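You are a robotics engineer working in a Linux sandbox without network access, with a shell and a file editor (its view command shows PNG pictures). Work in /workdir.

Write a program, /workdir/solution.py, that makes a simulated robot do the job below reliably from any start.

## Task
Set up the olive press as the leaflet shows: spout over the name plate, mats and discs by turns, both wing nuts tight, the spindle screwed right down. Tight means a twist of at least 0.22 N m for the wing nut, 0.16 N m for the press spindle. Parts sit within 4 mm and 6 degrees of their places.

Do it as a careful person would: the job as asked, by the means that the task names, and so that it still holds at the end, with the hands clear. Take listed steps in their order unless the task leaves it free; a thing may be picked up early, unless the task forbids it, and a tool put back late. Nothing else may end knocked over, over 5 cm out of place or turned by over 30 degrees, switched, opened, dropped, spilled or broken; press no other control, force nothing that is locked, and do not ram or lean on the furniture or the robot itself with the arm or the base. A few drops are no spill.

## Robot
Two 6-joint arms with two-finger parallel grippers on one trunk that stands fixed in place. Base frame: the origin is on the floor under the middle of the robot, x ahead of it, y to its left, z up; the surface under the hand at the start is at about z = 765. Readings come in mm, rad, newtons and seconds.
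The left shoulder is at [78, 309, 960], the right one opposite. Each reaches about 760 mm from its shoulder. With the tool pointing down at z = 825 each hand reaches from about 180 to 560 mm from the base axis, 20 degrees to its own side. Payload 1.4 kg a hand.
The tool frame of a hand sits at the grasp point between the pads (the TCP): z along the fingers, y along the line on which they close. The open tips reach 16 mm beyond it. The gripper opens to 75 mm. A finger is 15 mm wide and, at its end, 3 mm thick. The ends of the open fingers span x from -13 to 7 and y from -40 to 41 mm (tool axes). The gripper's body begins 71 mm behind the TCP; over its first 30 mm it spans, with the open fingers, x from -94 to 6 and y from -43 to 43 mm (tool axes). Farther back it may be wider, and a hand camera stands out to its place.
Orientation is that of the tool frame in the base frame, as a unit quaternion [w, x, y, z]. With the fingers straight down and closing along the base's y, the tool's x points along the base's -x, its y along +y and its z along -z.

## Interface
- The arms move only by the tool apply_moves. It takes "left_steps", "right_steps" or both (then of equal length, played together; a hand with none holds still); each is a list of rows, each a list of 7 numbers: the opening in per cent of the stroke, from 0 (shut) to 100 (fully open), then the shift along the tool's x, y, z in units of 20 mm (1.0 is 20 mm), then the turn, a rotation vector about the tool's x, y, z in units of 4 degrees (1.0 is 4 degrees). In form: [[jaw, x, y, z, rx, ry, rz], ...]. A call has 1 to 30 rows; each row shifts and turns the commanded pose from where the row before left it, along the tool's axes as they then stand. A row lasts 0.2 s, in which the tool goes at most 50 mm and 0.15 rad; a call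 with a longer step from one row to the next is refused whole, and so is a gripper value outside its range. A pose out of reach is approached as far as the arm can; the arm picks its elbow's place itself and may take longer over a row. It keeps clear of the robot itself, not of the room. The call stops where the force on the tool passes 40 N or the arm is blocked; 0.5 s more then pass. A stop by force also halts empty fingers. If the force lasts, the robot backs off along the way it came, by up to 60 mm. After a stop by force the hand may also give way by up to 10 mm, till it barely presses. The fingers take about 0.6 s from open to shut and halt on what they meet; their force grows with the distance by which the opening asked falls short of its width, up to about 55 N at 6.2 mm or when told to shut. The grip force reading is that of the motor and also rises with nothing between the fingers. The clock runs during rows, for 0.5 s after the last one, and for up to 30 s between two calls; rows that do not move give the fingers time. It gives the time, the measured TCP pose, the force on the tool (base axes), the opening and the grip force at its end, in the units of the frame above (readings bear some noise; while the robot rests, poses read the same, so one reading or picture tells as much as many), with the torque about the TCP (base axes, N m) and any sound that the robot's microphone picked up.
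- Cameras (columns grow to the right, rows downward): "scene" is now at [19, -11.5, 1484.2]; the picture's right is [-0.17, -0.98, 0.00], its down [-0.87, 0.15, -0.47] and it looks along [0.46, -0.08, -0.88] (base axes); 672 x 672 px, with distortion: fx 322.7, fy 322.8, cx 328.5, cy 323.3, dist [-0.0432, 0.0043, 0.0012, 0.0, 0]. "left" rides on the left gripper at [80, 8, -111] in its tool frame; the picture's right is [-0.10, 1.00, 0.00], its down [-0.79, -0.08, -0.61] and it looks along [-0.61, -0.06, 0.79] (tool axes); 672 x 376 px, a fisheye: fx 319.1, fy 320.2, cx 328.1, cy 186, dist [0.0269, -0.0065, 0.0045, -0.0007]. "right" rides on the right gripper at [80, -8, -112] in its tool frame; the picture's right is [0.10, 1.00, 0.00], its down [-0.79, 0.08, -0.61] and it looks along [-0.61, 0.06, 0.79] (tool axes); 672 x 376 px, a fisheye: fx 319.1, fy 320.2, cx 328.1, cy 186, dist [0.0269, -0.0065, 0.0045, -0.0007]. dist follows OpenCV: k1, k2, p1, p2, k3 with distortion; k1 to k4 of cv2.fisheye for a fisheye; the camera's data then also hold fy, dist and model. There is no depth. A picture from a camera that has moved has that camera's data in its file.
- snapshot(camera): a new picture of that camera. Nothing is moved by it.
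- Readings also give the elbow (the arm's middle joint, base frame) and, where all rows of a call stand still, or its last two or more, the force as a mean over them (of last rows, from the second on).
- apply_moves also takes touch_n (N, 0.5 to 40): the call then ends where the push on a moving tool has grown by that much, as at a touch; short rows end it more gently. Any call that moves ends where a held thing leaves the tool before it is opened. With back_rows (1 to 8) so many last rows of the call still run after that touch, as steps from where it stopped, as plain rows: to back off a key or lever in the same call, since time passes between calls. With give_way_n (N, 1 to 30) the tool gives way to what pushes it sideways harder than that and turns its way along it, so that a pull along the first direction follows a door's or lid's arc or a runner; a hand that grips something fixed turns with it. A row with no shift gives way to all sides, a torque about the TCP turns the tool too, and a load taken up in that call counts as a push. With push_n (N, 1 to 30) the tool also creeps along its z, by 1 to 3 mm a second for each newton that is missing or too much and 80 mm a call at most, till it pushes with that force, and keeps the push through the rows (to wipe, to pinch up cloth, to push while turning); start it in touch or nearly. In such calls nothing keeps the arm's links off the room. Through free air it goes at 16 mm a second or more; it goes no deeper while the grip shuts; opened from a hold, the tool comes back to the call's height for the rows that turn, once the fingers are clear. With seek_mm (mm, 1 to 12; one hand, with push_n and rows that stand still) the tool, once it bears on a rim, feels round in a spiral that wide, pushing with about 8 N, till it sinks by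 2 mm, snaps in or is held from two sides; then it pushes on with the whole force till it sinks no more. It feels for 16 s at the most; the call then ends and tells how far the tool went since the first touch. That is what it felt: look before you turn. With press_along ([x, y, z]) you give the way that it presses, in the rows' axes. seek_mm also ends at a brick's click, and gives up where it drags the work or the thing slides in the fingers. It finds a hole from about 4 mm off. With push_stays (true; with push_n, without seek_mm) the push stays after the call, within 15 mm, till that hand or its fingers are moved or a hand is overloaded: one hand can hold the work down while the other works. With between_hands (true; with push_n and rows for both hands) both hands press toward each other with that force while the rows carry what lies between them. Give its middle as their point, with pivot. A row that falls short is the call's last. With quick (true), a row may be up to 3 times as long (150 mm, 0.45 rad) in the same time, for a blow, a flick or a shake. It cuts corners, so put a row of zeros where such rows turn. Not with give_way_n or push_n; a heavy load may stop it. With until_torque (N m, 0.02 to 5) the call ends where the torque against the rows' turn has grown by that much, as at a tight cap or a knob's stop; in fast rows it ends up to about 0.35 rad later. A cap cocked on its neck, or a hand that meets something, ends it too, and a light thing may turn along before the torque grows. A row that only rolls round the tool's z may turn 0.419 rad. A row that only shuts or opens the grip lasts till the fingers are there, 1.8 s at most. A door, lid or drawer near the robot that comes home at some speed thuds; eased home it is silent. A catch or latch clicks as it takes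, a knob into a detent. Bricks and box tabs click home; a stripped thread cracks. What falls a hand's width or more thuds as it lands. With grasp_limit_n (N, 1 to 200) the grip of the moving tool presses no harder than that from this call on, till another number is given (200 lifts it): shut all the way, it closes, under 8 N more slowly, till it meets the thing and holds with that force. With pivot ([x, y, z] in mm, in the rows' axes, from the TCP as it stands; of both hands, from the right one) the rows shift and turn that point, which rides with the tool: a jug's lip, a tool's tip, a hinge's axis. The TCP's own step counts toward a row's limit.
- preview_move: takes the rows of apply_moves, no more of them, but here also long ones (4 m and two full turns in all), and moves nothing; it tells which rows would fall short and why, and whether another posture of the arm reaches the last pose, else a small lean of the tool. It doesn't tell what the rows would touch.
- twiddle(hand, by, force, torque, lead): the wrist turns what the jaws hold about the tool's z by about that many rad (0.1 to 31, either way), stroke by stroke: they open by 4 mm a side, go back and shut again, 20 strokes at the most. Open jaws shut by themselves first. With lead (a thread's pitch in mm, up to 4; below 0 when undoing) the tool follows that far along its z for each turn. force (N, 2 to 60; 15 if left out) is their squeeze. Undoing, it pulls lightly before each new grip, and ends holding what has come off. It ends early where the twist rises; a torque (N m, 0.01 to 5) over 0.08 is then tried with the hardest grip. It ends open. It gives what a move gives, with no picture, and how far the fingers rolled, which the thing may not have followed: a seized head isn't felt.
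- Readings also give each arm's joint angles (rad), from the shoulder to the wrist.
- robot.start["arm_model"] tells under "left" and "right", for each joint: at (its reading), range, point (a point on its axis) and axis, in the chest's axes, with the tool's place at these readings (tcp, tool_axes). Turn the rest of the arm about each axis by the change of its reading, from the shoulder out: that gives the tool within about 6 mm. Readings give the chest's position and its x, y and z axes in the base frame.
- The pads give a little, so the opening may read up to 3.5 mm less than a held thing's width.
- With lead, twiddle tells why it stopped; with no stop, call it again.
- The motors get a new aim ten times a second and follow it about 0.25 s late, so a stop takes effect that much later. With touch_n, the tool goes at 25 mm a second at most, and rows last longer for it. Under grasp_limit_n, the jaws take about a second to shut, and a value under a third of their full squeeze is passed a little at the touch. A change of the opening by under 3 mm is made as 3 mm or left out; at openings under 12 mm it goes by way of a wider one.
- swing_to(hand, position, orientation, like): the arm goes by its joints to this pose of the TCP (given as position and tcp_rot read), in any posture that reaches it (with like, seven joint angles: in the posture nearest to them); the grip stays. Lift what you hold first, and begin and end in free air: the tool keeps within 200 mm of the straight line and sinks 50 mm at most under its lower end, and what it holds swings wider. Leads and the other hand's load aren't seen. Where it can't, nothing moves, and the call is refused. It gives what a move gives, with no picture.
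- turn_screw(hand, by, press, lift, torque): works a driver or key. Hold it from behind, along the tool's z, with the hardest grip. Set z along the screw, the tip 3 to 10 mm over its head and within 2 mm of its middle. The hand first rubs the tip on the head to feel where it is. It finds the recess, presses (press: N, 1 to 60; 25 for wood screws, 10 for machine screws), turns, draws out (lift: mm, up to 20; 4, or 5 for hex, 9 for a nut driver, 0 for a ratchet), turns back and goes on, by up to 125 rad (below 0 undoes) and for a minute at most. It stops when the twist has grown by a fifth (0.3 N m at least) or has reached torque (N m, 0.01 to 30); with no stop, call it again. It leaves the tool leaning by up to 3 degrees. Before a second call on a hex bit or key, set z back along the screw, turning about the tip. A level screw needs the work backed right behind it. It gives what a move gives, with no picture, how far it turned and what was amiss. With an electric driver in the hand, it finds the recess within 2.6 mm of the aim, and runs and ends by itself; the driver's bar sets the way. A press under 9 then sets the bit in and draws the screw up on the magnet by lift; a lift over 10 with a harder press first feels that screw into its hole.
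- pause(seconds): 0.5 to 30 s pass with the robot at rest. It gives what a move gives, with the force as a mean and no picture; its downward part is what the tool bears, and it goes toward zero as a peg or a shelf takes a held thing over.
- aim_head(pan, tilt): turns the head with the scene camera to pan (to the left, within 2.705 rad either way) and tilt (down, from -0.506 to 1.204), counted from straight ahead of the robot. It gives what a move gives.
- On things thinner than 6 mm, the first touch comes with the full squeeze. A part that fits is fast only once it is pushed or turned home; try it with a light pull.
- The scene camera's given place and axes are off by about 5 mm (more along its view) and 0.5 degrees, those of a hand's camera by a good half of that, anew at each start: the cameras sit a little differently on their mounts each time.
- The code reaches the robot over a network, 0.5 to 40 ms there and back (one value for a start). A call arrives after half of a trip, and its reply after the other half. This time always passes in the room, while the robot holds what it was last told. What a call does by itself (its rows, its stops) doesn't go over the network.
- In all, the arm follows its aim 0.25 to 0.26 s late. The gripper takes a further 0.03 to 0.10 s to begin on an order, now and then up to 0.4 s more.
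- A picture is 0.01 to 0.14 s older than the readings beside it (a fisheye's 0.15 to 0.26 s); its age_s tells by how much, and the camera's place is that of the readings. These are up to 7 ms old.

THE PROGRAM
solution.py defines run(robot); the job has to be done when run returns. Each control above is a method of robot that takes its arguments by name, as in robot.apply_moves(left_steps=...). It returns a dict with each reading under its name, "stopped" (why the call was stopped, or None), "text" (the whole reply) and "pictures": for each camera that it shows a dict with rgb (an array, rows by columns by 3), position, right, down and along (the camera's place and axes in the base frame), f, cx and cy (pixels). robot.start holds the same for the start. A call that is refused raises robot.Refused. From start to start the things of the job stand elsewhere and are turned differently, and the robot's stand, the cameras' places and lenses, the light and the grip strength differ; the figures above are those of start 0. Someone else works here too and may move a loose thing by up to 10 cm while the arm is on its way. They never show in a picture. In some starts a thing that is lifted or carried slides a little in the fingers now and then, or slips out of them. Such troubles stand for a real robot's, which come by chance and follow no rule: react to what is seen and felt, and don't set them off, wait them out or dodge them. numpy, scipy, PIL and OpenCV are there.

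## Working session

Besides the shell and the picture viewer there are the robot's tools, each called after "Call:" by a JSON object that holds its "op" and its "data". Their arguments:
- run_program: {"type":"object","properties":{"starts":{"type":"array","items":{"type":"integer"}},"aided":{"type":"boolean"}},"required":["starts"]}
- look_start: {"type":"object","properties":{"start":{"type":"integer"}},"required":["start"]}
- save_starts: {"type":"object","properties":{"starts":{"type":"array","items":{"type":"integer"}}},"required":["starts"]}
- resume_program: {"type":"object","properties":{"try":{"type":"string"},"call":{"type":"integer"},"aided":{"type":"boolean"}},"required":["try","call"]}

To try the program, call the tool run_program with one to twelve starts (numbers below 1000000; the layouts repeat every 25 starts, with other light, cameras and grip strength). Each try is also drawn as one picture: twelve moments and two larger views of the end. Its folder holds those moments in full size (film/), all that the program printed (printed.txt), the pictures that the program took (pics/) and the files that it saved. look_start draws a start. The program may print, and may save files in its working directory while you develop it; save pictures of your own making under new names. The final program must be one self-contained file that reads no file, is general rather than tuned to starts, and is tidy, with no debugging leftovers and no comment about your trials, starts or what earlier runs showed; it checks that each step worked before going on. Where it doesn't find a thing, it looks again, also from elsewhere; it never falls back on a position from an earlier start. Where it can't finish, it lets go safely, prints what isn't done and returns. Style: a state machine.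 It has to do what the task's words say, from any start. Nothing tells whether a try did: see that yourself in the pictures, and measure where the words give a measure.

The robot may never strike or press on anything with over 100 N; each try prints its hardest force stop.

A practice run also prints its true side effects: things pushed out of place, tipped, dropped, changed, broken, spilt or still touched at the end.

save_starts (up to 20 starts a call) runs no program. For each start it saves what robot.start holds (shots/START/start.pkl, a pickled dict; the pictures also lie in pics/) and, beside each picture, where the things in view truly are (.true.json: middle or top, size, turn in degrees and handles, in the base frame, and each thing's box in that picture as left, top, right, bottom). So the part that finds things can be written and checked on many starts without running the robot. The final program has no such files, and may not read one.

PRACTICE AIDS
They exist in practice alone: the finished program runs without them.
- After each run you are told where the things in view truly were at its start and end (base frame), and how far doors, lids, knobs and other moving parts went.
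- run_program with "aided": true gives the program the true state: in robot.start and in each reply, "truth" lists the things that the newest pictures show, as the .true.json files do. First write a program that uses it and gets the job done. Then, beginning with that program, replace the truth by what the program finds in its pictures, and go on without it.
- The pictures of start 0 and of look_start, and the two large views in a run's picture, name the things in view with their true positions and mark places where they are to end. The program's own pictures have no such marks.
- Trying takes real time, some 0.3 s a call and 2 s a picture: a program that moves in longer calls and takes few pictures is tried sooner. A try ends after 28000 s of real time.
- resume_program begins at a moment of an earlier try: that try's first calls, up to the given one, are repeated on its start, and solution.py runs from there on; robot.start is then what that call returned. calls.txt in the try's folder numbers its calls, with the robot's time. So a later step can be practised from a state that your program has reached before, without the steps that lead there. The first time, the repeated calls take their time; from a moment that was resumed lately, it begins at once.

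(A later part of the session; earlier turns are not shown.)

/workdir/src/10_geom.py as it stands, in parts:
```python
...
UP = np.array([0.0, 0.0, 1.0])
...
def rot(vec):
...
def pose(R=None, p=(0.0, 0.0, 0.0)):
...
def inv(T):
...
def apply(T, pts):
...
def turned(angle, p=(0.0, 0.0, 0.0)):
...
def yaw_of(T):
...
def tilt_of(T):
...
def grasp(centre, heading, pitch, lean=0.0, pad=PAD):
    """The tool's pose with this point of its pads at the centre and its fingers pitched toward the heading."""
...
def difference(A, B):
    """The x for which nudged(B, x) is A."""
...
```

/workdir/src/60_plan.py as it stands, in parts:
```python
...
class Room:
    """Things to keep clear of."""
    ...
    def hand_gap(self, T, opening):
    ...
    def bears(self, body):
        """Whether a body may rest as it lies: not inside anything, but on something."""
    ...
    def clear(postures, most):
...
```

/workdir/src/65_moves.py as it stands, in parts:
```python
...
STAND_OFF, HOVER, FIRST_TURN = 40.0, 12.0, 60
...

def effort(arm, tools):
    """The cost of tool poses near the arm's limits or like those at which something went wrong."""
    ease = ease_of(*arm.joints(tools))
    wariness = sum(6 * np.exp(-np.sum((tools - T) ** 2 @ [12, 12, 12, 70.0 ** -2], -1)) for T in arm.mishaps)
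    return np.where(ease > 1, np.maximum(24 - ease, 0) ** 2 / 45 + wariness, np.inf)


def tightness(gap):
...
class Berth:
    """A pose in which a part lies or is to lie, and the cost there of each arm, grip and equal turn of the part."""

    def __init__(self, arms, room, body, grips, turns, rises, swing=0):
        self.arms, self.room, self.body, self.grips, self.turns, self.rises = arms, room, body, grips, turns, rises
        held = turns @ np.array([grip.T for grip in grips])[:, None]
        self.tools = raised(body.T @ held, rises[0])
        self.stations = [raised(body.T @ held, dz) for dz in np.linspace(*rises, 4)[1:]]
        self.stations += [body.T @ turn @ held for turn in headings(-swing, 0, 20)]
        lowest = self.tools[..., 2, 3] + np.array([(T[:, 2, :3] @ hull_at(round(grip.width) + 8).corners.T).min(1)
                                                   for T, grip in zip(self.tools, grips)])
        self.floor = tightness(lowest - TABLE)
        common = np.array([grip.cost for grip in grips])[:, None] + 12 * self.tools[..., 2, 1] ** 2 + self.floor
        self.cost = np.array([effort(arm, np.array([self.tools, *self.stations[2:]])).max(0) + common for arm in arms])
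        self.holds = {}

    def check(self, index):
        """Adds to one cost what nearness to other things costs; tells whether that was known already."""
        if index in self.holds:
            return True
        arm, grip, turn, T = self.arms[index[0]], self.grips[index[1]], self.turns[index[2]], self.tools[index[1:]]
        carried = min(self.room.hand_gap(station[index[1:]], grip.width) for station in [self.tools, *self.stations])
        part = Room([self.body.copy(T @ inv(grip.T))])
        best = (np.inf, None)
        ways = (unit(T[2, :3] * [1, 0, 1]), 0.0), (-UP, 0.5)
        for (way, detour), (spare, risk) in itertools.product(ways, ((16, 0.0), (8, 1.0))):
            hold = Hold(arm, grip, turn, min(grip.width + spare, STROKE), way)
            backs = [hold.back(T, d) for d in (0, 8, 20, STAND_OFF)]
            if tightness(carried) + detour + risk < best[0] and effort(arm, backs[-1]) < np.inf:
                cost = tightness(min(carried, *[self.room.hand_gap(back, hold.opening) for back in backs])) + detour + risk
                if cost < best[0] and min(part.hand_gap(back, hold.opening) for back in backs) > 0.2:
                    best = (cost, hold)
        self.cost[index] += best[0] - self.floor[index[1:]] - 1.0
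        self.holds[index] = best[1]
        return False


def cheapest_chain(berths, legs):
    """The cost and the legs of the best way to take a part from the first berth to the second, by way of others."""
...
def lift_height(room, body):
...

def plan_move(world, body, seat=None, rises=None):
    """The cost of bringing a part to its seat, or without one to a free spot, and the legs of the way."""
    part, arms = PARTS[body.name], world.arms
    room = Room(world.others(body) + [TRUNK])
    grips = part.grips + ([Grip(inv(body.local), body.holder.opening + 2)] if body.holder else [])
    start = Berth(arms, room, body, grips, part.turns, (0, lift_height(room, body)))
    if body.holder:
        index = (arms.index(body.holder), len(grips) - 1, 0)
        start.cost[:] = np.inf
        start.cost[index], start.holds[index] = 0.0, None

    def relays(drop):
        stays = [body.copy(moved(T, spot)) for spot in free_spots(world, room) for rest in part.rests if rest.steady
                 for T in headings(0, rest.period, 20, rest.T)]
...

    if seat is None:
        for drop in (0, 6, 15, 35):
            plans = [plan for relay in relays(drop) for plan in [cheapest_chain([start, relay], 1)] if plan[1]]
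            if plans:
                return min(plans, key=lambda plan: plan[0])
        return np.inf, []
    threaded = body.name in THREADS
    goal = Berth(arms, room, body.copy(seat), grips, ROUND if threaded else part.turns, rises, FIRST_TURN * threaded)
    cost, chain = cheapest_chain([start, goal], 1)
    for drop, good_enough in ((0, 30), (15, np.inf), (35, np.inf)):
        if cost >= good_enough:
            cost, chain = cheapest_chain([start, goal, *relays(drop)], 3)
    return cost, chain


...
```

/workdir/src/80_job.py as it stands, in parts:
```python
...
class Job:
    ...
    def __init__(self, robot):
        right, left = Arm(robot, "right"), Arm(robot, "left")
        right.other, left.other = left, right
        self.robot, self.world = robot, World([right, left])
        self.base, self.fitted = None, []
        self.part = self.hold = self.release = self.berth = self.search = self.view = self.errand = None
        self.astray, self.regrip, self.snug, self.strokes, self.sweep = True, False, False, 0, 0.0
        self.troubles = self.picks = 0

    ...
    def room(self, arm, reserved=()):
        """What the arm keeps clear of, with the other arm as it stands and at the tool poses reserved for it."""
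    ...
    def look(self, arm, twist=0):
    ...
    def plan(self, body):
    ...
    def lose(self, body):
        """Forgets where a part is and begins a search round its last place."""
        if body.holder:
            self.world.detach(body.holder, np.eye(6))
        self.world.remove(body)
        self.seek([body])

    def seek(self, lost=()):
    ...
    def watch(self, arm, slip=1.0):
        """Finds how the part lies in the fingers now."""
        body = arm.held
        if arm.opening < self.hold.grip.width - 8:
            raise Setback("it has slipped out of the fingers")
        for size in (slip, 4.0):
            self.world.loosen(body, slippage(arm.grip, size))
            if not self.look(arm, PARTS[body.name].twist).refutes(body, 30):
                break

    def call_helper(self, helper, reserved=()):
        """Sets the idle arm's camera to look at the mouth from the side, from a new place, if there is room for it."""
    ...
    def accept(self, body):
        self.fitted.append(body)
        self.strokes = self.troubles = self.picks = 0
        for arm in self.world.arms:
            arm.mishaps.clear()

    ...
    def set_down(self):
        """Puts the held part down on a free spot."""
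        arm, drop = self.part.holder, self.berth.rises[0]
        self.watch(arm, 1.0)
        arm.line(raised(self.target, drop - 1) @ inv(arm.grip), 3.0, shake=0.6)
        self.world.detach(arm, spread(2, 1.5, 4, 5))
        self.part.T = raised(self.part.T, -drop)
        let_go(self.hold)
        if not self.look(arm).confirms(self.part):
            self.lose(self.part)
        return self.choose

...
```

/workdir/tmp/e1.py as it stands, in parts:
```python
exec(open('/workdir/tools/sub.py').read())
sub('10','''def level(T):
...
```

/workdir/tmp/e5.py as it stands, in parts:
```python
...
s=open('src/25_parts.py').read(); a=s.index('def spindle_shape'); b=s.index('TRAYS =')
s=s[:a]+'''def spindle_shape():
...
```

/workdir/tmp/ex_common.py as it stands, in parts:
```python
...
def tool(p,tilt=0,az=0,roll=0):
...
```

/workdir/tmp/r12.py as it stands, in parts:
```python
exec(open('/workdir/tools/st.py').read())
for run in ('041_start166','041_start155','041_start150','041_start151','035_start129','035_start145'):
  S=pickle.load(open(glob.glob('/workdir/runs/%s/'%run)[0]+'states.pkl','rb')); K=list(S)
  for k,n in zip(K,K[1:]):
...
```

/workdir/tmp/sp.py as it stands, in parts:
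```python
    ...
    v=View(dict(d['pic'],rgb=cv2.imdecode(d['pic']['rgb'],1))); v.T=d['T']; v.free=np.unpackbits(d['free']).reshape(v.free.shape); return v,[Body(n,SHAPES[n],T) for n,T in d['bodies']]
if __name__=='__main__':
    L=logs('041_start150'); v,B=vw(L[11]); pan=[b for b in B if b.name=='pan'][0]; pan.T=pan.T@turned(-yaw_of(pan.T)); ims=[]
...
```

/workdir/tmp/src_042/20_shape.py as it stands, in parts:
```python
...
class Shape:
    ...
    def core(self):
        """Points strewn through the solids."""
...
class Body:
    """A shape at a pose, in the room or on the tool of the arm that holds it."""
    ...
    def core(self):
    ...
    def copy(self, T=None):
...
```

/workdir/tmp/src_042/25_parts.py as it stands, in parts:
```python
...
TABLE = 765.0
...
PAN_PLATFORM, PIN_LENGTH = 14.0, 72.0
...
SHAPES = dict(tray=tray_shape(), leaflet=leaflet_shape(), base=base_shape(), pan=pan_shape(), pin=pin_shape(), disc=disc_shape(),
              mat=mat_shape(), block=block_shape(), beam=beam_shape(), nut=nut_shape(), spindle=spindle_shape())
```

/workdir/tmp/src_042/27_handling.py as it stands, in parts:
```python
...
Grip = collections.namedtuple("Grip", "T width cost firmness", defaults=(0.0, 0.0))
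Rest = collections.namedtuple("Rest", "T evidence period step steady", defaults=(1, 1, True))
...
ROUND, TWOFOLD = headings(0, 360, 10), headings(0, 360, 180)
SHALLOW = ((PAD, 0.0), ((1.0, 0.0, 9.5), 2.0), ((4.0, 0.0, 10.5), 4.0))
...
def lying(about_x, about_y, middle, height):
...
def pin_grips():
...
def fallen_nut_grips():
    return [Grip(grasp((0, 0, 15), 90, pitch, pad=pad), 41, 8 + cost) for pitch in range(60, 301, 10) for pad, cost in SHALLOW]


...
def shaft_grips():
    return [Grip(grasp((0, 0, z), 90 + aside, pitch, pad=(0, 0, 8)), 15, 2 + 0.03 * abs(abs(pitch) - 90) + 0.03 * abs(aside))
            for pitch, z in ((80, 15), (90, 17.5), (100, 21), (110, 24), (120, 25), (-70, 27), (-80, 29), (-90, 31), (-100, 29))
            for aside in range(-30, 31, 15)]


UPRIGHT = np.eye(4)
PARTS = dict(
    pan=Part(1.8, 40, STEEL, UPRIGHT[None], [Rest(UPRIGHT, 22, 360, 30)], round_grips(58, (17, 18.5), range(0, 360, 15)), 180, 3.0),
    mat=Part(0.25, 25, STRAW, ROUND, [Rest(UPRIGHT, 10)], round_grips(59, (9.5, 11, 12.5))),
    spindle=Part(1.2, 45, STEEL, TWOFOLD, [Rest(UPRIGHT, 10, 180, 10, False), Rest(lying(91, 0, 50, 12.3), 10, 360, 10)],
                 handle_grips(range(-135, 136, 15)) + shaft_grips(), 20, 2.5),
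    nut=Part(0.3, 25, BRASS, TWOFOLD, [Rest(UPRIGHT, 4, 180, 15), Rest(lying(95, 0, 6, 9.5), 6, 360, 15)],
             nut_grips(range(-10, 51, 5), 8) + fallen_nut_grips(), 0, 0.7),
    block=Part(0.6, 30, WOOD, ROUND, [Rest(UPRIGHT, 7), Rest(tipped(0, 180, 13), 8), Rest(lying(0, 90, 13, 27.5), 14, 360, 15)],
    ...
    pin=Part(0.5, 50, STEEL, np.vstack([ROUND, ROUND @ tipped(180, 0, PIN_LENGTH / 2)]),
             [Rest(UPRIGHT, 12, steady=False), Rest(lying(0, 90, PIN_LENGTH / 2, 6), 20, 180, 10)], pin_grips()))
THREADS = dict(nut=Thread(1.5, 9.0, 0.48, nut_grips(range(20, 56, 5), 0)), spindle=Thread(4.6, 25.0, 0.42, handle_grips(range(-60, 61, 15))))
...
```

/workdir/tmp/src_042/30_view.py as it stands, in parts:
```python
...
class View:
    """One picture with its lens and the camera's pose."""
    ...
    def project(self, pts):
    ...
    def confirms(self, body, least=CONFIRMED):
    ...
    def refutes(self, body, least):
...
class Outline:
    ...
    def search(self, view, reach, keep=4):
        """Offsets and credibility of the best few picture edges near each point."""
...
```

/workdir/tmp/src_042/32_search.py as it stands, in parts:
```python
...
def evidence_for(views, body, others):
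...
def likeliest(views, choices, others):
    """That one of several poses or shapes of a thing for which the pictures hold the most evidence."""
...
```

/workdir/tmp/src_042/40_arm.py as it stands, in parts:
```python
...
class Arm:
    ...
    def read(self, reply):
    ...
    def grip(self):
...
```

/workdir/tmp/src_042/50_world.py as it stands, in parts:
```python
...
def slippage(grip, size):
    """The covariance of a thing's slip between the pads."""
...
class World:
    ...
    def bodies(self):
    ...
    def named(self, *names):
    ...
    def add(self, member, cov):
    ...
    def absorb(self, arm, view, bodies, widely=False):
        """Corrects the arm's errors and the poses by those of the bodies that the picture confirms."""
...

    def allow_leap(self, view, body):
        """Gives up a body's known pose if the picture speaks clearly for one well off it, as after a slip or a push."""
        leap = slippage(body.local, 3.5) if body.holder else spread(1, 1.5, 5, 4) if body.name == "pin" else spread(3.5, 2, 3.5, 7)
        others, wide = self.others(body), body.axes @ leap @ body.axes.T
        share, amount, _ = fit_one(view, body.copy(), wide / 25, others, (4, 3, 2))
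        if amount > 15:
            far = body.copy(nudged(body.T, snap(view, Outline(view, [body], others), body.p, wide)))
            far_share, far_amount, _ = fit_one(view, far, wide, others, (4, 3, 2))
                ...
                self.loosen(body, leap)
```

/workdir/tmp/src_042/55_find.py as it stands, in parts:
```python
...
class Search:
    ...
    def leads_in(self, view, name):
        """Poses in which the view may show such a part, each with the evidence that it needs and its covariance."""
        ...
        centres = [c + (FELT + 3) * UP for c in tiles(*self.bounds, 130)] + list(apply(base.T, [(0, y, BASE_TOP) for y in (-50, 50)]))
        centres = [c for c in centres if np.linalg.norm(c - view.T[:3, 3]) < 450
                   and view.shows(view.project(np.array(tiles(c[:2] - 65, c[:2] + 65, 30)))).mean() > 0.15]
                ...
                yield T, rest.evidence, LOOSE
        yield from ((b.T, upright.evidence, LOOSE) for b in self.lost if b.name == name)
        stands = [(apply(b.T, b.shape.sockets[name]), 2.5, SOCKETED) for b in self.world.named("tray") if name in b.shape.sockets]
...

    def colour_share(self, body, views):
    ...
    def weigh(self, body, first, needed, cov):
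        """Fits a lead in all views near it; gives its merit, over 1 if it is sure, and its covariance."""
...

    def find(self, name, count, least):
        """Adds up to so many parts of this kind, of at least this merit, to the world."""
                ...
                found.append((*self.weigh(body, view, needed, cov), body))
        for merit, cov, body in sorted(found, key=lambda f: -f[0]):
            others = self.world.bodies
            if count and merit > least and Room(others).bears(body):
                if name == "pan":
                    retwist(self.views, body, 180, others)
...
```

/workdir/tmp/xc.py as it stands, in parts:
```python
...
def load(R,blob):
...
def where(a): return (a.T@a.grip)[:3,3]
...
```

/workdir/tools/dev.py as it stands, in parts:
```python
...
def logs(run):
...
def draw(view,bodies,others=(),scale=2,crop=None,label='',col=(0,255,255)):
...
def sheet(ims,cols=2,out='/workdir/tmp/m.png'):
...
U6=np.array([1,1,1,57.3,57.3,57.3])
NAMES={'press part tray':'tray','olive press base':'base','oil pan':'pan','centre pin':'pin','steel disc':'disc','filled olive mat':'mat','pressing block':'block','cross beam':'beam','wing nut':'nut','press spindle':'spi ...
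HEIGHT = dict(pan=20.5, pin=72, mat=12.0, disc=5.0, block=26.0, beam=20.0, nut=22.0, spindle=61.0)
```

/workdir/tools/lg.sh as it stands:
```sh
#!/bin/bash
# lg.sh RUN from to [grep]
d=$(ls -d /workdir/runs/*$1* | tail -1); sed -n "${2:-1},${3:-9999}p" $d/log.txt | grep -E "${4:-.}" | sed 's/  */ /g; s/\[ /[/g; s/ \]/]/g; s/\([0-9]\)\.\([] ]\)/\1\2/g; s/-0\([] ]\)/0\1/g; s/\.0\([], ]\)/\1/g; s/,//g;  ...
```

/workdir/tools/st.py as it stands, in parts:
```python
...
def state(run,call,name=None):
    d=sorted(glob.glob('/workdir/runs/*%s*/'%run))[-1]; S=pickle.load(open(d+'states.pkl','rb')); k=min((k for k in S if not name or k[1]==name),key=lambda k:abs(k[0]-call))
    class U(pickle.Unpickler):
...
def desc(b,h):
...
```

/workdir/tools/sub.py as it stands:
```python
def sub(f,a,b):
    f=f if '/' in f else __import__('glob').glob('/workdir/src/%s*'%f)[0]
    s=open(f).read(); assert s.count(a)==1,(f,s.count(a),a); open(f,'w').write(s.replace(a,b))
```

```bash
cd /workdir && cp -r src tmp/src_043 && cat tools/dev.py | head -30 | cut -c1-220; cat > tmp/e2.py <<'E'
exec(open('/workdir/tools/sub.py').read())
sub('65','''def effort(arm, tools):''','''def effort(arm, tools, stretch=0.0):''')
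sub('65','''np.where(ease > 1, np.maximum(24 - ease, 0) ** 2 / 45 + wariness, np.inf)''','''np.where(ease + stretch > 1, np.maximum(24 - ease, 0) ** 2 / 45 + np.maximum(6 - ease, 0) + wariness, np.inf)''')
sub('65','''    """A pose in which a part lies or is to lie, and the cost there of each arm, grip and equal turn of the part."""

    def __init__(self, arms, room, body, grips, turns, rises, swing=0):
        self.arms, self.room, self.body, self.grips, self.turns, self.rises = arms, room, body, grips, turns, rises
''','''    """A pose in which a part lies or is to lie, and the cost there of each arm, grip and equal turn of the part.

    The fingers may graze things, and the arm may stretch beyond its usual margin, by so many mm.
    """

    def __init__(self, arms, room, body, grips, turns, rises, swing=0, graze=0.0, stretch=0.0):
        self.arms, self.room, self.body, self.grips, self.turns, self.rises = arms, room, body, grips, turns, rises
        self.graze, self.stretch = graze, stretch
''')
sub('65','tightness(lowest - TABLE)','tightness(lowest - TABLE + graze)')
sub('65','np.array([self.tools, *self.stations[2:]])).max(0)','np.array([self.tools, *self.stations[2:]]), stretch).max(0)')
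sub('65','''            if tightness(carried) + detour + risk < best[0] and effort(arm, backs[-1]) < np.inf:
                cost = tightness(min(carried, *[self.room.hand_gap(back, hold.opening) for back in backs])) + detour + risk
''','''            if tightness(carried + self.graze) + detour + risk < best[0] and effort(arm, backs[-1], self.stretch) < np.inf:
                gap = min(carried, *[self.room.hand_gap(back, hold.opening) for back in backs])
                cost = tightness(gap + self.graze) + detour + risk
''')
sub('65','def plan_move(world, body, seat=None, rises=None):','def plan_move(world, body, seat=None, rises=None, graze=0.0):')
sub('65','(0, lift_height(room, body)))','(0, lift_height(room, body)), graze=graze)')
sub('65','''    goal = Berth(arms, room, body.copy(seat), grips, ROUND if threaded else part.turns, rises, FIRST_TURN * threaded)
''','''    goal = Berth(arms, room, body.copy(seat), grips, ROUND if threaded else part.turns, rises, FIRST_TURN * threaded,
                 stretch=2.0 * bool(body.holder))
    if body.name == "nut":
        # Held from the side, a nut is hidden from the other camera and tips at the first touch.
        goal.cost += 60 * (goal.tools[..., 2, 2] > -0.5)
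''')
sub('65','''            cost, chain = cheapest_chain([start, goal, *relays(drop)], 3)
    return cost, chain
''','''            cost, chain = cheapest_chain([start, goal, *relays(drop)], 3)
    return (cost, chain) if chain or graze or body.holder else plan_move(world, body, seat, rises, 2.5)
''')
sub('27','''    return [Grip(grasp((0, 0, 15), 90, pitch, pad=pad), 41, 8 + cost) for pitch in range(60, 301, 10) for pad, cost in SHALLOW]
''','''    return [Grip(grasp((0, 0, 15), heading, pitch, pad=pad), width, 9 + cost)
            for heading, width in ((90, 41), (75, 40), (105, 40)) for pitch in range(30, 331, 10) for pad, cost in SHALLOW]
''')
sub('27','''    return [Grip(grasp((0, 0, z), 90 + aside, pitch, pad=(0, 0, 8)), 15, 2 + 0.03 * abs(abs(pitch) - 90) + 0.03 * abs(aside))
''','''    return [Grip(grasp((0, 0, z), 90 + aside, pitch, pad=(0, 0, depth)), 15, cost + 0.03 * (abs(abs(pitch) - 90) + abs(aside)))
''')
sub('27','''            for aside in range(-30, 31, 15)]''','''            for aside in range(-30, 31, 15) for depth, cost in ((8, 2), (10, 7))]''')
sub('27','''[Rest(UPRIGHT, 4, 180, 15), Rest(lying(95, 0, 6, 9.5), 6, 360, 15)],
''','''
             [Rest(UPRIGHT, 4, 180, 15), Rest(lying(30, 0, 0, 5.5), 8, 360, 30), Rest(lying(126, 0, 11, 7.5), 5, 360, 15),
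              *[Rest(lying(92, 0, 6, 9.5) @ turned(np.radians(roll)), 5, 360, 15, not roll) for roll in (0, 20, -20)]],
''')
sub('27','''BRASS, TWOFOLD, 
''','''BRASS, TWOFOLD,
''')
sub('27','''Rest(lying(0, 90, PIN_LENGTH / 2, 6), 20, 180, 10)], pin_grips()))''','''Rest(lying(0, 90, PIN_LENGTH / 2, 6), 20, 180, 10),
              Rest(lying(0, 106, PIN_LENGTH / 2, 15.5), 22, 360, 10, False)], pin_grips()))''')
sub('55','''        centres = [c for c in centres if np.linalg''','''        centres = [c for c in [*centres, *self.perches.get(name, ())] if np.linalg''')
sub('80','''        if not self.look(arm).confirms(self.part):
            self.lose(self.part)
''','''        tipping = self.part.name == "nut" and tilt_of(self.part.T) > 15
        if tipping or not self.look(arm).confirms(self.part):
            self.lose(self.part)
''')
E
python tmp/e2.py
cat > tmp/srch.py <<'E'
# srch.py RUN call name first last
exec(open('/workdir/tools/st.py').read())
import time
def replay(run,call,name,a,b):
    job=state(run,call,'recover'); L=logs(run); W=job.world
    body=job.part
    if body in W.bodies: job.lose(body)
    else: job.seek([body])
    for i in range(a,b+1):
        d=L[i]; v=View(dict(d['pic'],rgb=cv2.imdecode(d['pic']['rgb'],1))); v.T=d['T']; v.free=np.unpackbits(d['free']).reshape(v.free.shape)
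        t=time.time(); job.search.add(v); n=len(W.bodies); job.search.find(name,1,1 if i<b else .05)
        if len(W.bodies)>n:
            f=W.bodies[-1]; t1=time.time(); c,legs=job.plan(f)
            print(run,call,'view',i-a+1,name,apply(f.T,(0,0,HEIGHT.get(name,20)/2)),'y%.0f t%.0f'%(np.degrees(yaw_of(f.T)),tilt_of(f.T)),'%.0fs plan %.0fs'%(t1-t,time.time()-t1),'%.0f'%c,[(desc(*x),desc(*y),round(tilt_of(y[0].body.T)),y[0].rises[0]) for x,y in legs],flush=True); return
    print(run,call,'none')
if __name__=='__main__':
    import re
    for d in sorted(glob.glob('/workdir/runs/%s/'%sys.argv[1])):
        run=d.split('/')[-2]; lines=open(d+'log.txt').read().split('\n'); S=pickle.load(open(d+'states.pkl','rb'))
        for j,l in enumerate(lines):
            m=re.match(r'Setback with the (%s): (DROPPED|stopped.*left the tool)'%sys.argv[2],l)
            if not m: continue
            call=int(lines[j+1].split()[0]); ids=[]; old=''
            if (call,'recover') not in S: continue
            for x in lines[j+2:]:
                if x.startswith('  found') or x.startswith('Setback') or 'PICK' in x: old=x; break
                ids+=re.findall(r'^  \[(\d+)\]',x)
            if not ids: continue
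            tr=[t for i in ids for t in logs(run)[int(i)]['truth'] or [] if m.group(1) in t['name'] and 'spindle' not in t['name'].replace(m.group(1),'x') or m.group(1)=='spindle' and 'spindle' in t['name']]
            print('   old',len(ids),old.strip()[:60],'TRUE',{(*t['centre'],t['tilt']) for t in tr if m.group(1)!='pin' or t['name']=='centre pin'})
            replay(run,call,m.group(1),int(ids[0]),int(ids[-1]))
E
(OMP_NUM_THREADS=1 timeout 570 python tmp/srch.py '043_*' 'nut' > tmp/o1.txt 2>&1 &  OMP_NUM_THREADS=1 timeout 570 python tmp/srch.py '043_*' 'pin|spindle' > tmp/o2.txt 2>&1; wait); cat tmp/o1.txt tmp/o2.txt | sed 's/\.0\([,)]\)/\1/g' | cut -c1-260
```

```text
import glob,pickle,sys,os,time
from PIL import Image
for f in sorted(glob.glob('/workdir/src/*.py')): exec(compile(open(f).read(),f,'exec'))
np.set_printoptions(precision=2,suppress=True,linewidth=170)
def logs(run):
    d=run if '/' in run else sorted(glob.glob('/workdir/runs/*%s*/'%run))[-1]
    return [e for f in sorted(glob.glob(d+'log*.pkl')) for e in chunks(f)]
def chunks(f):
    f=open(f,'rb')
    while f.peek(1): yield from pickle.load(f)
def draw(view,bodies,others=(),scale=2,crop=None,label='',col=(0,255,255)):
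    im=cv2.resize(view.rgb.astype(np.uint8),None,fx=scale,fy=scale,interpolation=cv2.INTER_CUBIC)
    if bodies:
        o=Outline(view,bodies,others)
        for uv in o.uv:
            p=np.round((uv+.5)*scale-.5).astype(int); cv2.circle(im,tuple(map(int,p)),1 if scale>=3 else 0,col,-1)
            if scale<3: cv2.circle(im,(int(p[0])+1,int(p[1])),0,col,-1)
    if crop is not None:
        c,r=crop; c=(np.array(c)*scale).astype(int); r=int(r*scale)
        im=cv2.getRectSubPix(im,(2*r,2*r),(float(c[0]),float(c[1])))
    if view.fisheye: im=im[::-1,::-1].copy()
    cv2.putText(im,label,(3,14),0,.5,(255,255,0),1)
    return im
def sheet(ims,cols=2,out='/workdir/tmp/m.png'):
    h=max(i.shape[0] for i in ims);w=max(i.shape[1] for i in ims)
    W=np.zeros((h*((len(ims)+cols-1)//cols),w*min(cols,len(ims)),3),np.uint8)
    for i,im in enumerate(ims): W[(i//cols)*h:(i//cols)*h+im.shape[0],(i%cols)*w:(i%cols)*w+im.shape[1]]=im
    Image.fromarray(W).save(out)
if os.path.exists('/workdir/tmp/m.png'): os.remove('/workdir/tmp/m.png')
def plot(series,w=400,h=220,label='',ylim=None):
   old 1 found nut [ 426.  -318.5  770.7] y34 t0.8 TRUE {(425, -318, 784, 0), (415, -397, 784, 0)}
043_start109 343 view 1 nut [ 426.04 -318.32  781.73] y34 t1 5s plan 0s 19 [('r w19 p34 h56', 'r w19 p34 h61', 0, 0)]
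   old 1 found nut [ 442.2 -308.   770.2] y36 t4.8 TRUE {(441, -308, 784, 0), (510, 13, 936, 0)}
043_start109 391 view 1 nut [ 442.9  -307.44  781.14] y36 t5 4s plan 0s 18 [('r w19 p15 h7', 'r w19 p19 h46', 0, 0)]
   old 1 found nut [ 445.3 -374.1  770.1] y56 t1.0 TRUE {(448, -371, 784, 0), (512, 15, 936, 0)}
043_start110 366 view 1 nut [ 445.39 -373.92  781.12] y56 t1 3s plan 0s 18 [('r w19 p24 h78', 'r w19 p24 h41', 0, 0)]
   old 1 found nut [ 407.3 -309.2  771.4] y-1 t5.3 TRUE {(381, -446, 776, 0), (413, -304, 784, 0)}
043_start111 403 view 1 nut [ 408.3  -309.25  782.33] y-1 t5 5s plan 0s 19 [('r w19 p30 h25', 'r w19 p34 h62', 0, 0)]
   old 4 found nut [ 405.7 -394.4  779.5] y145 t107.6 TRUE {(511, 15, 936, 0), (416, -382, 781, 126)}
043_start111 452 view 1 nut [ 409.1  -386.54  782.21] y161 t129 4s plan 1s 69 [('r w41 p0 h120', 'r w41 p38 h130', 92, 0), ('r w41 p32 h-49', 'r w41 p59 h19', 0, 0)]
   old 2 found nut [ 507.2 -140.5  924.7] y105 t5.4 TRUE {(511, 15, 936, 0), (511, -135, 937, 0)}
043_start111 541 view 1 nut [ 504.74 -139.05  937.04] y106 t6 4s plan 0s 20 [('r w19 p49 h88', 'r w19 p49 h17', 0, 0)]
   old 1 found nut [ 464.4 -349.4  774.6] y163 t5.6 TRUE {(511, 15, 936, 0), (466, -350, 784, 0)}
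043_start115 548 view 1 nut [ 464.82 -350.38  785.55] y163 t6 4s plan 0s 13 [('r w19 p20 h-33', 'r w19 p24 h47', 0, 0)]
   old 1 found nut [ 469.  -341.   772.6] y11 t4.9 TRUE {(511, 15, 936, 0), (467, -345, 784, 0)}
043_start117 520 view 1 nut [ 469.95 -341.12  783.56] y11 t5 4s plan 0s 13 [('r w19 p20 h-12', 'r w19 p24 h47', 0, 0)]
   old 3 found nut [ 394.9 -277.9  781.9] y-37 t82.1 TRUE {(390, -282, 781, 126), (383, -405, 784, 0)}
043_start118 421 view 1 nut [ 387.42 -284.45  782.7 ] y-33 t124 5s plan 1s 70 [('r w41 p4 h23', 'r w41 p28 h-90', 92, 0), ('r w41 p32 h90', 'r w41 p59 h39', 0, 0)]
   old 8 found nut [ 375.3 -141.   777.2] y-15 t111.2 TRUE {(511, 15, 936, 0), (374, -148, 773, 126)}
043_start118 580 view 8 nut [ 372.59 -151.01  773.  ] y-8 t124 6s plan 1s 74 [('r w41 p4 h49', 'r w41 p28 h-90', 92, 0), ('r w41 p32 h90', 'r w41 p59 h19', 0, 0)]
   old 1 found nut [ 454.9 -300.1  771.4] y158 t2.4 TRUE {(511, 15, 936, 0), (454, -299, 784, 0)}
043_start122 349 view 1 nut [ 455.4  -300.16  782.37] y158 t2 5s plan 0s 14 [('r w19 p17 h1', 'r w19 p19 h42', 0, 0)]
   old 10 found pin [331.1 116.9 787.4] y21 t91.6 TRUE {(367, 140, 789, 107)}
043_start106 128 view 10 pin [561.8  104.08 778.12] y75 t94 16s plan 3s 58 [('l w12 p16 h-72', 'l w12 p10 h40', 90, 0), ('l w12 p10 h-140', 'l w12 p79 h9', 0, 0)]
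   old 1 found spindle [ 514.7 -257.   783. ] y117 t7.5 TRUE {(523, -248, 815, 22)}
043_start110 415 view 1 spindle [ 513.6  -253.11  813.21] y117 t8 3s plan 0s 13 [('r w24 p42 h-65', 'r w24 p34 h49', 0, 0)]
   old 2 Setback with the pin: stopped in row 5 (right hand): the hel TRUE {(505, -66, 847, 2)}
043_start111 69 view 2 pin [501.11 -71.03 846.94] y-0 t2 3s plan 0s 12 [('r w12 p19 h4', 'r w12 p19 h0', 0, 0)]
   old 3 found pin [506.6 -66.6 808.5] y-0 t3.5 TRUE {(516, -55, 837, 15)}
043_start111 83 view 3 pin [504.79 -65.23 844.53] y-0 t4 3s plan 0s 12 [('r w12 p23 h-14', 'r w12 p19 h0', 0, 0)]
   old 2 found spindle [ 542.8 -248.   783.9] y103 t8.5 TRUE {(536, -243, 816, 21)}
043_start111 594 view 2 spindle [ 539.7  -244.78  814.05] y103 t8 3s plan 0s 16 [('r w24 p29 h78', 'r w24 p34 h44', 0, 0)]
   old 3 found spindle [ 641.1 -215.7  785.9] y-80 t91.3 TRUE {(607, -211, 781, 71)}
043_start114 580 view 3 spindle [ 610.96 -211.06  785.18] y-80 t91 4s plan 1s 32 [('r w12 p45 h29', 'r w12 p57 h50', 0, 0)]
   old 2 found pin [425.5  81.8 779.2] y157 t89.8 TRUE {(393, 97, 779, 90)}
043_start115 98 view 2 pin [392.16  95.38 779.22] y157 t90 2s plan 1s 53 [('r w12 p0 h84', 'r w12 p0 h175', 90, 0), ('l w12 p10 h-140', 'l w12 p79 h0', 0, 0)]
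   old 1 found spindle [ 563.7 -234.3  784.6] y-4 t88.4 TRUE {(564, -263, 785, 90)}
043_start115 610 view 1 spindle [ 562.31 -264.74  785.48] y-4 t88 3s plan 1s 33 [('r w12 p31 h20', 'r w12 p76 h50', 0, 0)]
   old 3 found pin [411.9  77.9 784.6] y140 t94.6 TRUE {(384, 98, 782, 85)}
043_start117 82 view 3 pin [384.49 101.09 781.68] y140 t95 3s plan 1s 25 [('l w12 p5 h140', 'l w12 p79 h0', 0, 0)]
   old 1 found spindle [ 569.5 -243.   784.8] y-130 t91.4 TRUE {(544, -222, 785, 90)}
043_start122 397 view 1 spindle [ 544.94 -224.74  784.19] y-130 t91 3s plan 2s 53 [('r w12 p18 h99', 'r w12 p17 h53', 91, 0), ('r w15 p10 h-89', 'r w15 p79 h39', 0, 0)]
   old 1 found spindle [ 537.3 -289.2  777.4] y152 t79.6 TRUE {(556, -270, 785, 80)}
043_start123 493 view 1 spindle [ 558.49 -267.98  782.94] y152 t80 3s plan 2s 22 [('r w15 p10 h55', 'r w15 p89 h35', 0, 0)]
```

```bash
cd /workdir && python - <<'E'
exec(open('/workdir/tools/sub.py').read())
sub('65','''        # Held from the side, a nut is hidden from the other camera and tips at the first touch.
        goal.cost += 60 * (goal.tools[..., 2, 2] > -0.5)
''','''        # Held by the ends of its wings, a nut is hidden from the other camera and tips at the first touch.
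        goal.cost[:, [grip.width > 30 for grip in grips]] += 70
''')
E
cat > tmp/r13.py <<'E'
exec(open('/workdir/tools/st.py').read())
def V(d):
    v=View(dict(d['pic'],rgb=cv2.imdecode(d['pic']['rgb'],1))); v.T=d['T']; v.free=np.unpackbits(d['free']).reshape(v.free.shape); return v
run='043_start106'
for call,a,b in ((128,25,29),(273,57,61)):
    job=state(run,call,'recover') if call==128 else state(run,266,'pick'); L=logs(run); job.lose(job.part); S=job.search
    for i in range(a,b+1):
        S.add(V(L[i])); r=[]
        for v in S.views:
            if (v,'pin') not in S.leads: S.leads[v,'pin']=list(S.leads_in(v,'pin'))
            for T,n,c in S.leads[v,'pin']:
                f=Body('pin',SHAPES['pin'],T); m=S.weigh(f,v,n,c)[0]; r.append((round(m,2),apply(f.T,(0,0,36)).round().tolist(),round(tilt_of(f.T)),round(S.colour_share(f,S.views),2),bool(Room(job.world.bodies).bears(f))))
        print(i,*sorted(r,reverse=True)[:3])
E
python tmp/r13.py | sed 's/np.float64//g; s/\.0//g'
```

```text
25 ((0.35), [310, 104, 815], 1, (0.56), True) ((0.25), [340, 120, 812], 7, (0.49), True) ((0.19), [563, 168, 777], 91, (0.79), True)
26 ((0.54), [367, 131, 781], 85, (0.73), True) ((0.53), [367, 131, 781], 84, (0.72), True) ((0.52), [359, 131, 791], 104, (0.72), True)
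27 ((0.64), [359, 130, 792], 105, (0.74), True) ((0.61), [367, 131, 781], 84, (0.79), True) ((0.57), [367, 131, 781], 84, (0.79), True)
28 ((0.71), [358, 130, 793], 106, (0.78), True) ((0.63), [365, 130, 783], 85, (0.8), True) ((0.6), [365, 130, 783], 85, (0.81), True)
29 ((0.69), [358, 131, 794], 107, (0.81), True) ((0.58), [365, 130, 783], 85, (0.82), True) ((0.54), [365, 130, 783], 85, (0.83), True)
57 ((0.27), [578, -72, 844], 4, (0.73), False) ((0.26), [578, -72, 830], 3, (0.76), True) ((0.2), [630, -82, 794], 102, (0.4), True)
58 ((0.45), [657, -72, 812], 2, (0.57), True) ((0.45), [556, -51, 815], 109, (0.66), True) ((0.41), [658, -72, 811], 3, (0.53), True)
59 ((0.56), [657, -72, 812], 2, (0.59), True) ((0.55), [533, -84, 817], 109, (0.79), True) ((0.5), [550, -241, 790], 109, (0.59), False)
60 ((0.64), [657, -72, 812], 2, (0.66), True) ((0.63), [534, -84, 817], 109, (0.76), True) ((0.59), [550, -241, 790], 108, (0.63), False)
61 ((1.43), [534, -84, 820], 100, (0.84), True) ((1.15), [534, -83, 819], 96, (0.82), True) ((17), [653, -105, 807], 9, (0.6), True)
```

```bash
cd /workdir && cat > tmp/e3.py <<'E'
exec(open('/workdir/tools/sub.py').read())
sub('80','self.base, self.fitted = None, []','self.base, self.fitted, self.lost = None, [], []')
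sub('80','''        self.seek([body])''','''        self.lost.append(body)
        self.seek(self.lost)''')
sub('80','''        self.fitted.append(body)
''','''        self.fitted.append(body)
        self.lost.clear()
''')
sub('80','begins a search round its last place','begins a search round the places where it was lost')
sub('55','for b in self.lost if b.name == name)','for b in self.lost[-1:] if b.name == name)')
sub('55','''        for merit, cov, body in sorted(found, key=lambda f: -f[0]):
            others = self.world.bodies
            if count and merit > least and Room(others).bears(body):
''','''        for merit, cov, body in sorted(found, key=lambda f: -f[0] * self.trust(f[2])):
            others = self.world.bodies
            if count and merit > least and Room(self.world.others(*self.world.named("leaflet"))).bears(body):
''')
sub('55','''    def find(self''','''    def trust(self, body):
        """Sinks each time that a find at this place has come to nothing."""
        return 0.6 ** sum(np.linalg.norm(body.core.mean(0) - b.core.mean(0)) < 15 for b in self.lost)

    def find(self''')
E
python tmp/e3.py; sed -n '/^class Body/,/^def /p' src/20_shape.py; sed -n '/def leaflet_shape/,/return s/p' src/25_parts.py
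cat > tmp/r14.py <<'E'
exec(open('/workdir/tools/st.py').read())
def V(d):
    v=View(dict(d['pic'],rgb=cv2.imdecode(d['pic']['rgb'],1))); v.T=d['T']; v.free=np.unpackbits(d['free']).reshape(v.free.shape); return v
for run,call,a in (('043_start106',250,52),('043_start111',71,14),('043_start115',125,24),('043_start117',164,31),('043_start111',136,28)):
    L=logs(run); vs=[V(L[a]),V(L[a+1])]; B=[Body(n,SHAPES[n],T) for n,T in L[a+1]['bodies']]; pin=[b for b in B if b.name=='pin'][0]; O=[b for b in B if b is not pin]; tool=L[a]['tool']
    job=state(run,call,'fit'); loc=job.part.local; t=time.time(); R=[]
    for ang in range(-24,25,6):
      for x in range(-15,16,5):
        for z in range(-15,16,5):
            T=tool@pose(rot([0,np.radians(ang),0]),(x+1,0,z+7))@pose(p=(-1,0,-7))@loc
            if np.linalg.norm(apply(inv(T)@tool,(0,0,6))[:2])>9: continue
            R.append((evidence_for(vs,pin.copy(T),O),ang,x,z,T))
    R.sort(key=lambda r:-r[0]); tr=[t for t in L[a]['truth'] if t['name']=='centre pin'][0]; base=[b for b in B if b.name=='base'][0]; off=base.p-[511,-60,765]
    print(run,len(R),'%.0fs'%(time.time()-t),'true',tr['centre'],tr['tilt'],'est',apply(pin.T,(0,0,36))-off,'%.1f'%evidence_for(vs,pin,O))
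    for r in R[:3]: print('   %.1f'%r[0],r[1:4],apply(r[4],(0,0,36))-off,round(tilt_of(r[4])))
E
python tmp/r14.py
```

```text
class Body:
    """A shape at a pose, in the room or on the tool of the arm that holds it."""

    def __init__(self, name, shape, T):
        self.name, self.shape, self.local = name, shape, np.array(T, float)
        self.holder, self.votes = None, 0.0

    @property
    def T(self):
        return self.holder.T @ self.local if self.holder else self.local

    @T.setter
    def T(self, T):
        self.local = inv(self.holder.T) @ T if self.holder else T

    @property
    def p(self):
        return self.T[:3, 3]

    @property
    def core(self):
        return apply(self.T, self.shape.core)

    @property
    def axes(self):
        """Takes a shift and a turn of the local pose into the room's axes."""
        return np.kron(np.eye(2), self.holder.T[:3, :3]) if self.holder else np.eye(6)

    def shift(self, x):
        self.local = nudged(self.local, x)

    def copy(self, T=None):
        return Body(self.name, self.shape, self.T if T is None else T)
def leaflet_shape():
    s = Shape(8.0)
    top = np.array([151.0, 0.0, 265.0])
    side = np.array([0.0, 210.0, 0.0])
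    for a, b, out in ((-side, side, -top), (top - side, top + side, top), (side, top + side, side), (-side, top - side, -side)):
        s.line(a, b, out, hint=GREEN, **PAINTED)
    s.solids.append((pose(rot([0, np.arctan2(top[0], top[2]), 0]), top / 2 + [2, 0, 0]), np.array([1.5, 209, np.linalg.norm(top) / 2]), None))
    return s
043_start106 237 4s true [513.0, -64.0, 870.0] 18 est [509.18 -60.63 859.15] 14.6
   24.3 (18, -10, 5) [509.44 -61.55 869.51] 18
   22.2 (0, -10, 0) [509.8  -61.86 869.33] 0
   22.1 (18, -10, 10) [513.16 -64.72 868.4 ] 18
043_start111 242 2s true [505.0, -66.0, 847.0] 2 est [506.39 -66.33 865.92] 12.4
   24.2 (0, 10, 15) [508.29 -62.62 844.07] 0
   21.7 (6, 10, 15) [507.5  -63.98 844.14] 6
   20.3 (6, 10, 10) [506.59 -65.46 848.83] 6
043_start115 231 3s true [505.0, -60.0, 858.0] 172 est [502.68 -61.05 854.99] 31.7
   31.7 (12, 0, 0) [505.18 -60.96 858.62] 12
   29.6 (6, 5, -5) [501.08 -60.29 854.88] 6
   28.1 (0, 5, -5) [502.66 -60.57 855.36] 0
043_start117 226 3s true [503.0, -57.0, 857.0] 7 est [503.2  -58.58 854.71] 31.0
   36.7 (6, 0, -5) [503.46 -57.72 858.38] 6
   35.4 (6, 5, -5) [502.76 -57.41 853.44] 6
   33.1 (0, 5, -10) [500.21 -56.49 854.83] 0
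043_start111 253 2s true [509.0, -61.0, 858.0] 3 est [508.36 -60.58 856.63] 23.4
   23.5 (0, 0, 0) [509.71 -59.68 855.79] 1
   20.1 (-6, 5, -5) [505.3  -62.17 857.09] 5
   20.1 (12, -5, 5) [512.47 -58.12 854.95] 13
```

```bash
cd /workdir && cat > tmp/e4.py <<'E'
exec(open('/workdir/tools/sub.py').read())
sub('50','''    def allow_leap(self''','''    def refind(self, body, views):
        """Seeks a held part all over the plane of the pads, in both arms' pictures at once."""
        others, shifts = self.others(body), range(-15, 16, 5)
        slips = [pose(rot([0, a, 0]), (x, 0, z)) for a in np.radians(range(-24, 25, 6)) for x in shifts for z in shifts]
        best = likeliest(views.values(), [body.copy(body.holder.T @ slip @ body.local) for slip in slips], others)
        if evidence_for(views.values(), best, others) > 1.3 * max(evidence_for(views.values(), body, others), 5) + 3:
            body.T = best.T
            self.add(body, slippage(body.local, 2.0))
            for arm, view in views.items():
                self.absorb(arm, view, [body])

    def allow_leap(self''')
sub('80','''            if not self.look(arm, PARTS[body.name].twist).refutes(body, 30):
                break
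''','''            if not self.look(arm, PARTS[body.name].twist).refutes(body, 30):
                break
        return self.view
''')
sub('80','''            self.watch(arm, 1.0)
            self.look(arm.other)
''','''            views = {arm: self.watch(arm), arm.other: self.look(arm.other)}
            if not all(view.confirms(body, 0.45) for view in views.values()):
                self.world.refind(body, views)
''')
sub('80','self.watch(arm, 1.0)','self.watch(arm)')
E
python tmp/e4.py; cat > tmp/r15.py <<'E'
exec(open('/workdir/tools/st.py').read())
import re
def V(d):
    v=View(dict(d['pic'],rgb=cv2.imdecode(d['pic']['rgb'],1))); v.T=d['T']; v.free=np.unpackbits(d['free']).reshape(v.free.shape); return v
n=m=0; RR=[]
for d in sorted(sum([glob.glob('/workdir/runs/%s_*/'%a) for a in sys.argv[1:]],[])):
    run=d.split('/')[-2]; L=logs(run); txt=open(d+'log.txt').read()
    for name,a,s1,s2 in re.findall(r'FIT (\w+).*\n  \[(\d+)\]. \w+ ([\d.]+)/.*\n  \[\d+\]. \w+ ([\d.]+)/',txt):
        n+=1; a=int(a)
        if min(float(s1),float(s2))>.45: continue
        m+=1; vs=[V(L[a]),V(L[a+1])]; B=[Body(n,SHAPES[n],T) for n,T in L[a+1]['bodies']]; tool=L[a]['tool']; body=min((b for b in B if b.name==name),key=lambda b:np.linalg.norm(b.p-tool[:3,3])); O=[b for b in B if b is not body]; t=time.time()
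        sh=range(-15,16,5); slips=[pose(rot([0,a_,0]),(x,0,z)) for a_ in np.radians(range(-24,25,6)) for x in sh for z in sh]
        best=likeliest(vs,[body.copy(tool@s@inv(tool)@body.T) for s in slips],O); e0,e1=evidence_for(vs,body,O),evidence_for(vs,best,O)
        RR.append(time.time()-t)
        if e1>1.15*max(e0,5)+1: print(run,a,name,s1,s2,'%.1f %.1f'%(e0,e1),'TAKE' if e1>1.3*max(e0,5)+3 else '',difference(best.T,body.T)*[1,1,1,57,57,57],flush=True)
print(n,m,np.mean(RR),max(RR))
E
(OMP_NUM_THREADS=1 timeout 570 python tmp/r15.py 041 > tmp/o1.txt 2>&1 &  OMP_NUM_THREADS=1 timeout 570 python tmp/r15.py 043 > tmp/o2.txt 2>&1; wait); cat tmp/o1.txt tmp/o2.txt
```

```text
041_start155 13 pin 0.60 0.30 18.0 28.7 TAKE [ 3.66  0.68  4.34  1.1  -5.87 -0.  ]
122 16 7.555612489581108 10.264940738677979
043_start106 52 pin 0.47 0.37 14.6 25.9 TAKE [ 4.56 -3.99 11.09  7.75  9.08  0.07]
043_start111 14 pin 0.27 0.65 12.4 26.3 TAKE [  3.72   6.08 -19.54  10.31  -6.02   0.09]
043_start114 85 nut 0.25 0.09 -4.2 9.6 TAKE [  6.83   6.26  -3.12 -16.12  17.61   0.05]
043_start118 99 nut 0.36 0.21 4.0 19.5 TAKE [-12.54 -10.45   0.79 -15.28  18.35   0.02]
106 21 7.4427994432903475 9.191590070724487
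```

```bash
cd /workdir && W=130 tools/lg.sh 041_start155 1 200 | awk '/FIT pin/{f=1} f{print} /PICK mat/{if(f)exit}'; W=130 tools/lg.sh 043_start114 1 900 | awk '/INSPECT beam/{f=1} f{print} /\[88\]/{if(f)exit}' | grep -v "^ \[[0-9]*\][lr] base" | grep -vE "LOCATE|RECOVER|CARRY"; cat > tmp/r16.py <<'E'
exec(open('/workdir/tools/st.py').read())
def V(d):
    v=View(dict(d['pic'],rgb=cv2.imdecode(d['pic']['rgb'],1))); v.T=d['T']; v.free=np.unpackbits(d['free']).reshape(v.free.shape); return v
L=logs('041_start155'); a=13; name='pin'
vs=[V(L[a]),V(L[a+1])]; B=[Body(n,SHAPES[n],T) for n,T in L[a+1]['bodies']]; tool=L[a]['tool']; body=[b for b in B if b.name==name][0]; O=[b for b in B if b is not body]
sh=range(-15,16,5); slips=[pose(rot([0,a_,0]),(x,0,z)) for a_ in np.radians(range(-24,25,6)) for x in sh for z in sh]
best=likeliest(vs,[body.copy(tool@s@inv(tool)@body.T) for s in slips],O)
sheet([draw(v,[b],O,scale=2,crop=(v.project(body.p+30*UP),80)) for b in (body,best) for v in vs],4)
E
python tmp/r16.py
```

```text
60 672s FIT pin right w12 o28 p33 h10
 [13]r pin 0.60/50 d3.6/3.1 [539.3 -5.8 819.8] y10 t3.5 
 [14]l pin 0.30/25 d0.1/0 [539.4 -5.9 819.8] y10 t3.4 
 settle 4 lower False mouth [0.8 0.1 10] from [-2.1 0.7 0.4] to [2.1 2.1 7.3]
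 [15]r pin 0.60/48 d2.8/2.1 [546.5 -6.6 818] y10 t1.8 
 [16]l pin 0.58/25 d1.5/0.9 [547.9 -6.3 817.6] y10 t2.6 
 settle 4 lower False mouth [0.9 0.1 10] from [0.4 -0.1 1.7] to [4.1 2.5 5.8]
 [17]r pin 0.66/53 d13.2/15 [531.5 -9.7 819.7] y10 t15.1 
 [18]l pin 0.64/22 d16.2/17 [547.6 -7.8 820.4] y11 t2 
 settle 4 lower True mouth [1 -0.6 10.2] from [1.5 -0.3 6.3] to [0.3 0.8 -0.9]
103 821s INSPECT pin 
 [19]l pin 0.70/34 d0.6/0.3 [543.8 -6.1 800.3] y0 t0.4 
 [20]r pin 0.56/50 d0.3/0.1 [544 -6.4 800.3] y0 t0.5 
105 827s PICK mat left w59 o75 p35 h-88
353 1470s INSPECT beam 
 [64]l beam 0.68/77 d2.9/1.9 [511.8 -64.7 896.2] y-2 t0.9 T [511 -59] z897 y-90 t0
 [65]r beam 0.68/86 d0.5/1.5 [512 -64.2 896.4] y0 t0.3 T [511 -59] z897 y-90 t0 LOW leaflet 0.20/53
355 1475s PICK nut right w19 o35 p33 h-7
 [66]r nut 0.28/55 d0.0/0 [390.3 -319.5 772.9] y-29 t1.7 T [381 -311] z765 y144 t48 LOW leaflet 0.13/44
Setback with the nut: it is not where it was.
 found nut [386 -317.9 777.9] y142 t3.6
368 1511s PICK nut right w19 o35 p39 h-15
 [69]r nut 0.29/55 d0.0/0 [386 -317.9 777.9] y-38 t3.6 T [381 -311] z765 y144 t48 LOW leaflet 0.10/41
Setback with the nut: it is not where it was.
 found nut [386.8 -318.5 776.2] y-37 t7.1
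379 1542s PICK nut right w19 o35 p45 h-55
 [72]r nut 0.30/59 d0.0/0 [386.8 -318.5 776.2] y-37 t7.1 T [381 -311] z765 y144 t48 LOW leaflet 0.19/51
Setback with the nut: it is not where it was.
 found nut [387.2 -317 773.9] y-34 t25.7
393 1585s PICK nut right w19 o35 p38 h-68
 [76]r nut 0.66/56 d0.6/0.3 [405.6 -412.4 773.6] y-86 t4.4 T [406 -408] z772 y-86 t5
 closed 18.7 miss [-1.7 -0.7 0.3]
 [77]r nut 0.64/41 d0.6/0.6 [403 -412.4 797.4] y-87 t4.2 T [405 -408] z796 y-86 t5
405 1629s FIT nut right w20 o36 p35 h63
 [78]r nut 0.60/41 d1.8/0.8 [509.6 8.8 935.4] y41 t0.5 T [509 15] z935 y40 t0 LOW leaflet 0.18/59
 [79]l nut 0.62/17 d1.3/0.2 [510 9.9 934.7] y41 t0.4 T [509 15] z935 y40 t0
 settle 4 lower True mouth [0 0 1] from [-0.5 -0.7 6.2] to [0.3 0.7 -0.7]
 wind r 60 tz 0.03 open 18.7
 thread True [512.3 11.5 925.2] y-20 t0.7
421 1774s INSPECT nut 
 [80]l nut 0.64/30 d1.1/1 [511.9 10.5 925] y-20 t0.3 T [511 15] z925 y-21 t0
 [81]r nut 0.65/56 d0.7/1 [511.2 10.6 925.1] y-21 t0.9 T [511 15] z925 y-21 t0
423 1778s PICK nut right w19 o35 p46 h-13
 [82]r nut 0.35/48 d5.7/4.7 [385.3 -322.3 773.1] y-39 t25.8 T [392 -319] z773 y137 t0 LOW leaflet 0.05/30
Setback with the nut: it lies otherwise than it seemed.
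430 1792s PICK nut right w19 o35 p46 h-16
 [83]r nut 0.36/47 d0.4/1.1 [385 -322.5 772.8] y-40 t25.8 T [392 -319] z773 y137 t0 LOW leaflet 0.04/38
 closed 18.5 miss [-0.3 0 0.9]
 [84]r nut 0.24/34 d0.7/0.1 [384.9 -322.9 797.7] y-40 t25.7 T [392 -321] z798 y144 t0 LOW leaflet 0.08/37mat 0.19/33
442 1826s FIT nut right w20 o36 p19 h43
 [85]r nut 0.25/43 d1.7/0.2 [508.7 -139.3 935.1] y20 t0.7 T [517 -129] z922 y-158 t27
 [86]l nut 0.09/14 d0.3/0 [508.8 -139.6 935] y20 t0.7 T [517 -129] z922 y-158 t27
 settle 4 lower True mouth [0 0 1] from [0.9 -1.3 4] to [2.8 -1.3 -0.3]
 wind r 60 tz 0.03 open 18.5
 thread False [515.9 -136.7 934.3] y-40 t0.9
 [87]r nut 0.27/47 d1.8/0.1 [511.4 -138.1 936.7] y20 t0.1 T [519 -127] z924 y-158 t27
 [88]l nut 0.13/14 d0.2/0 [511.5 -138.3 936.6] y20 t0.1 T [519 -127] z924 y-158 t27
```

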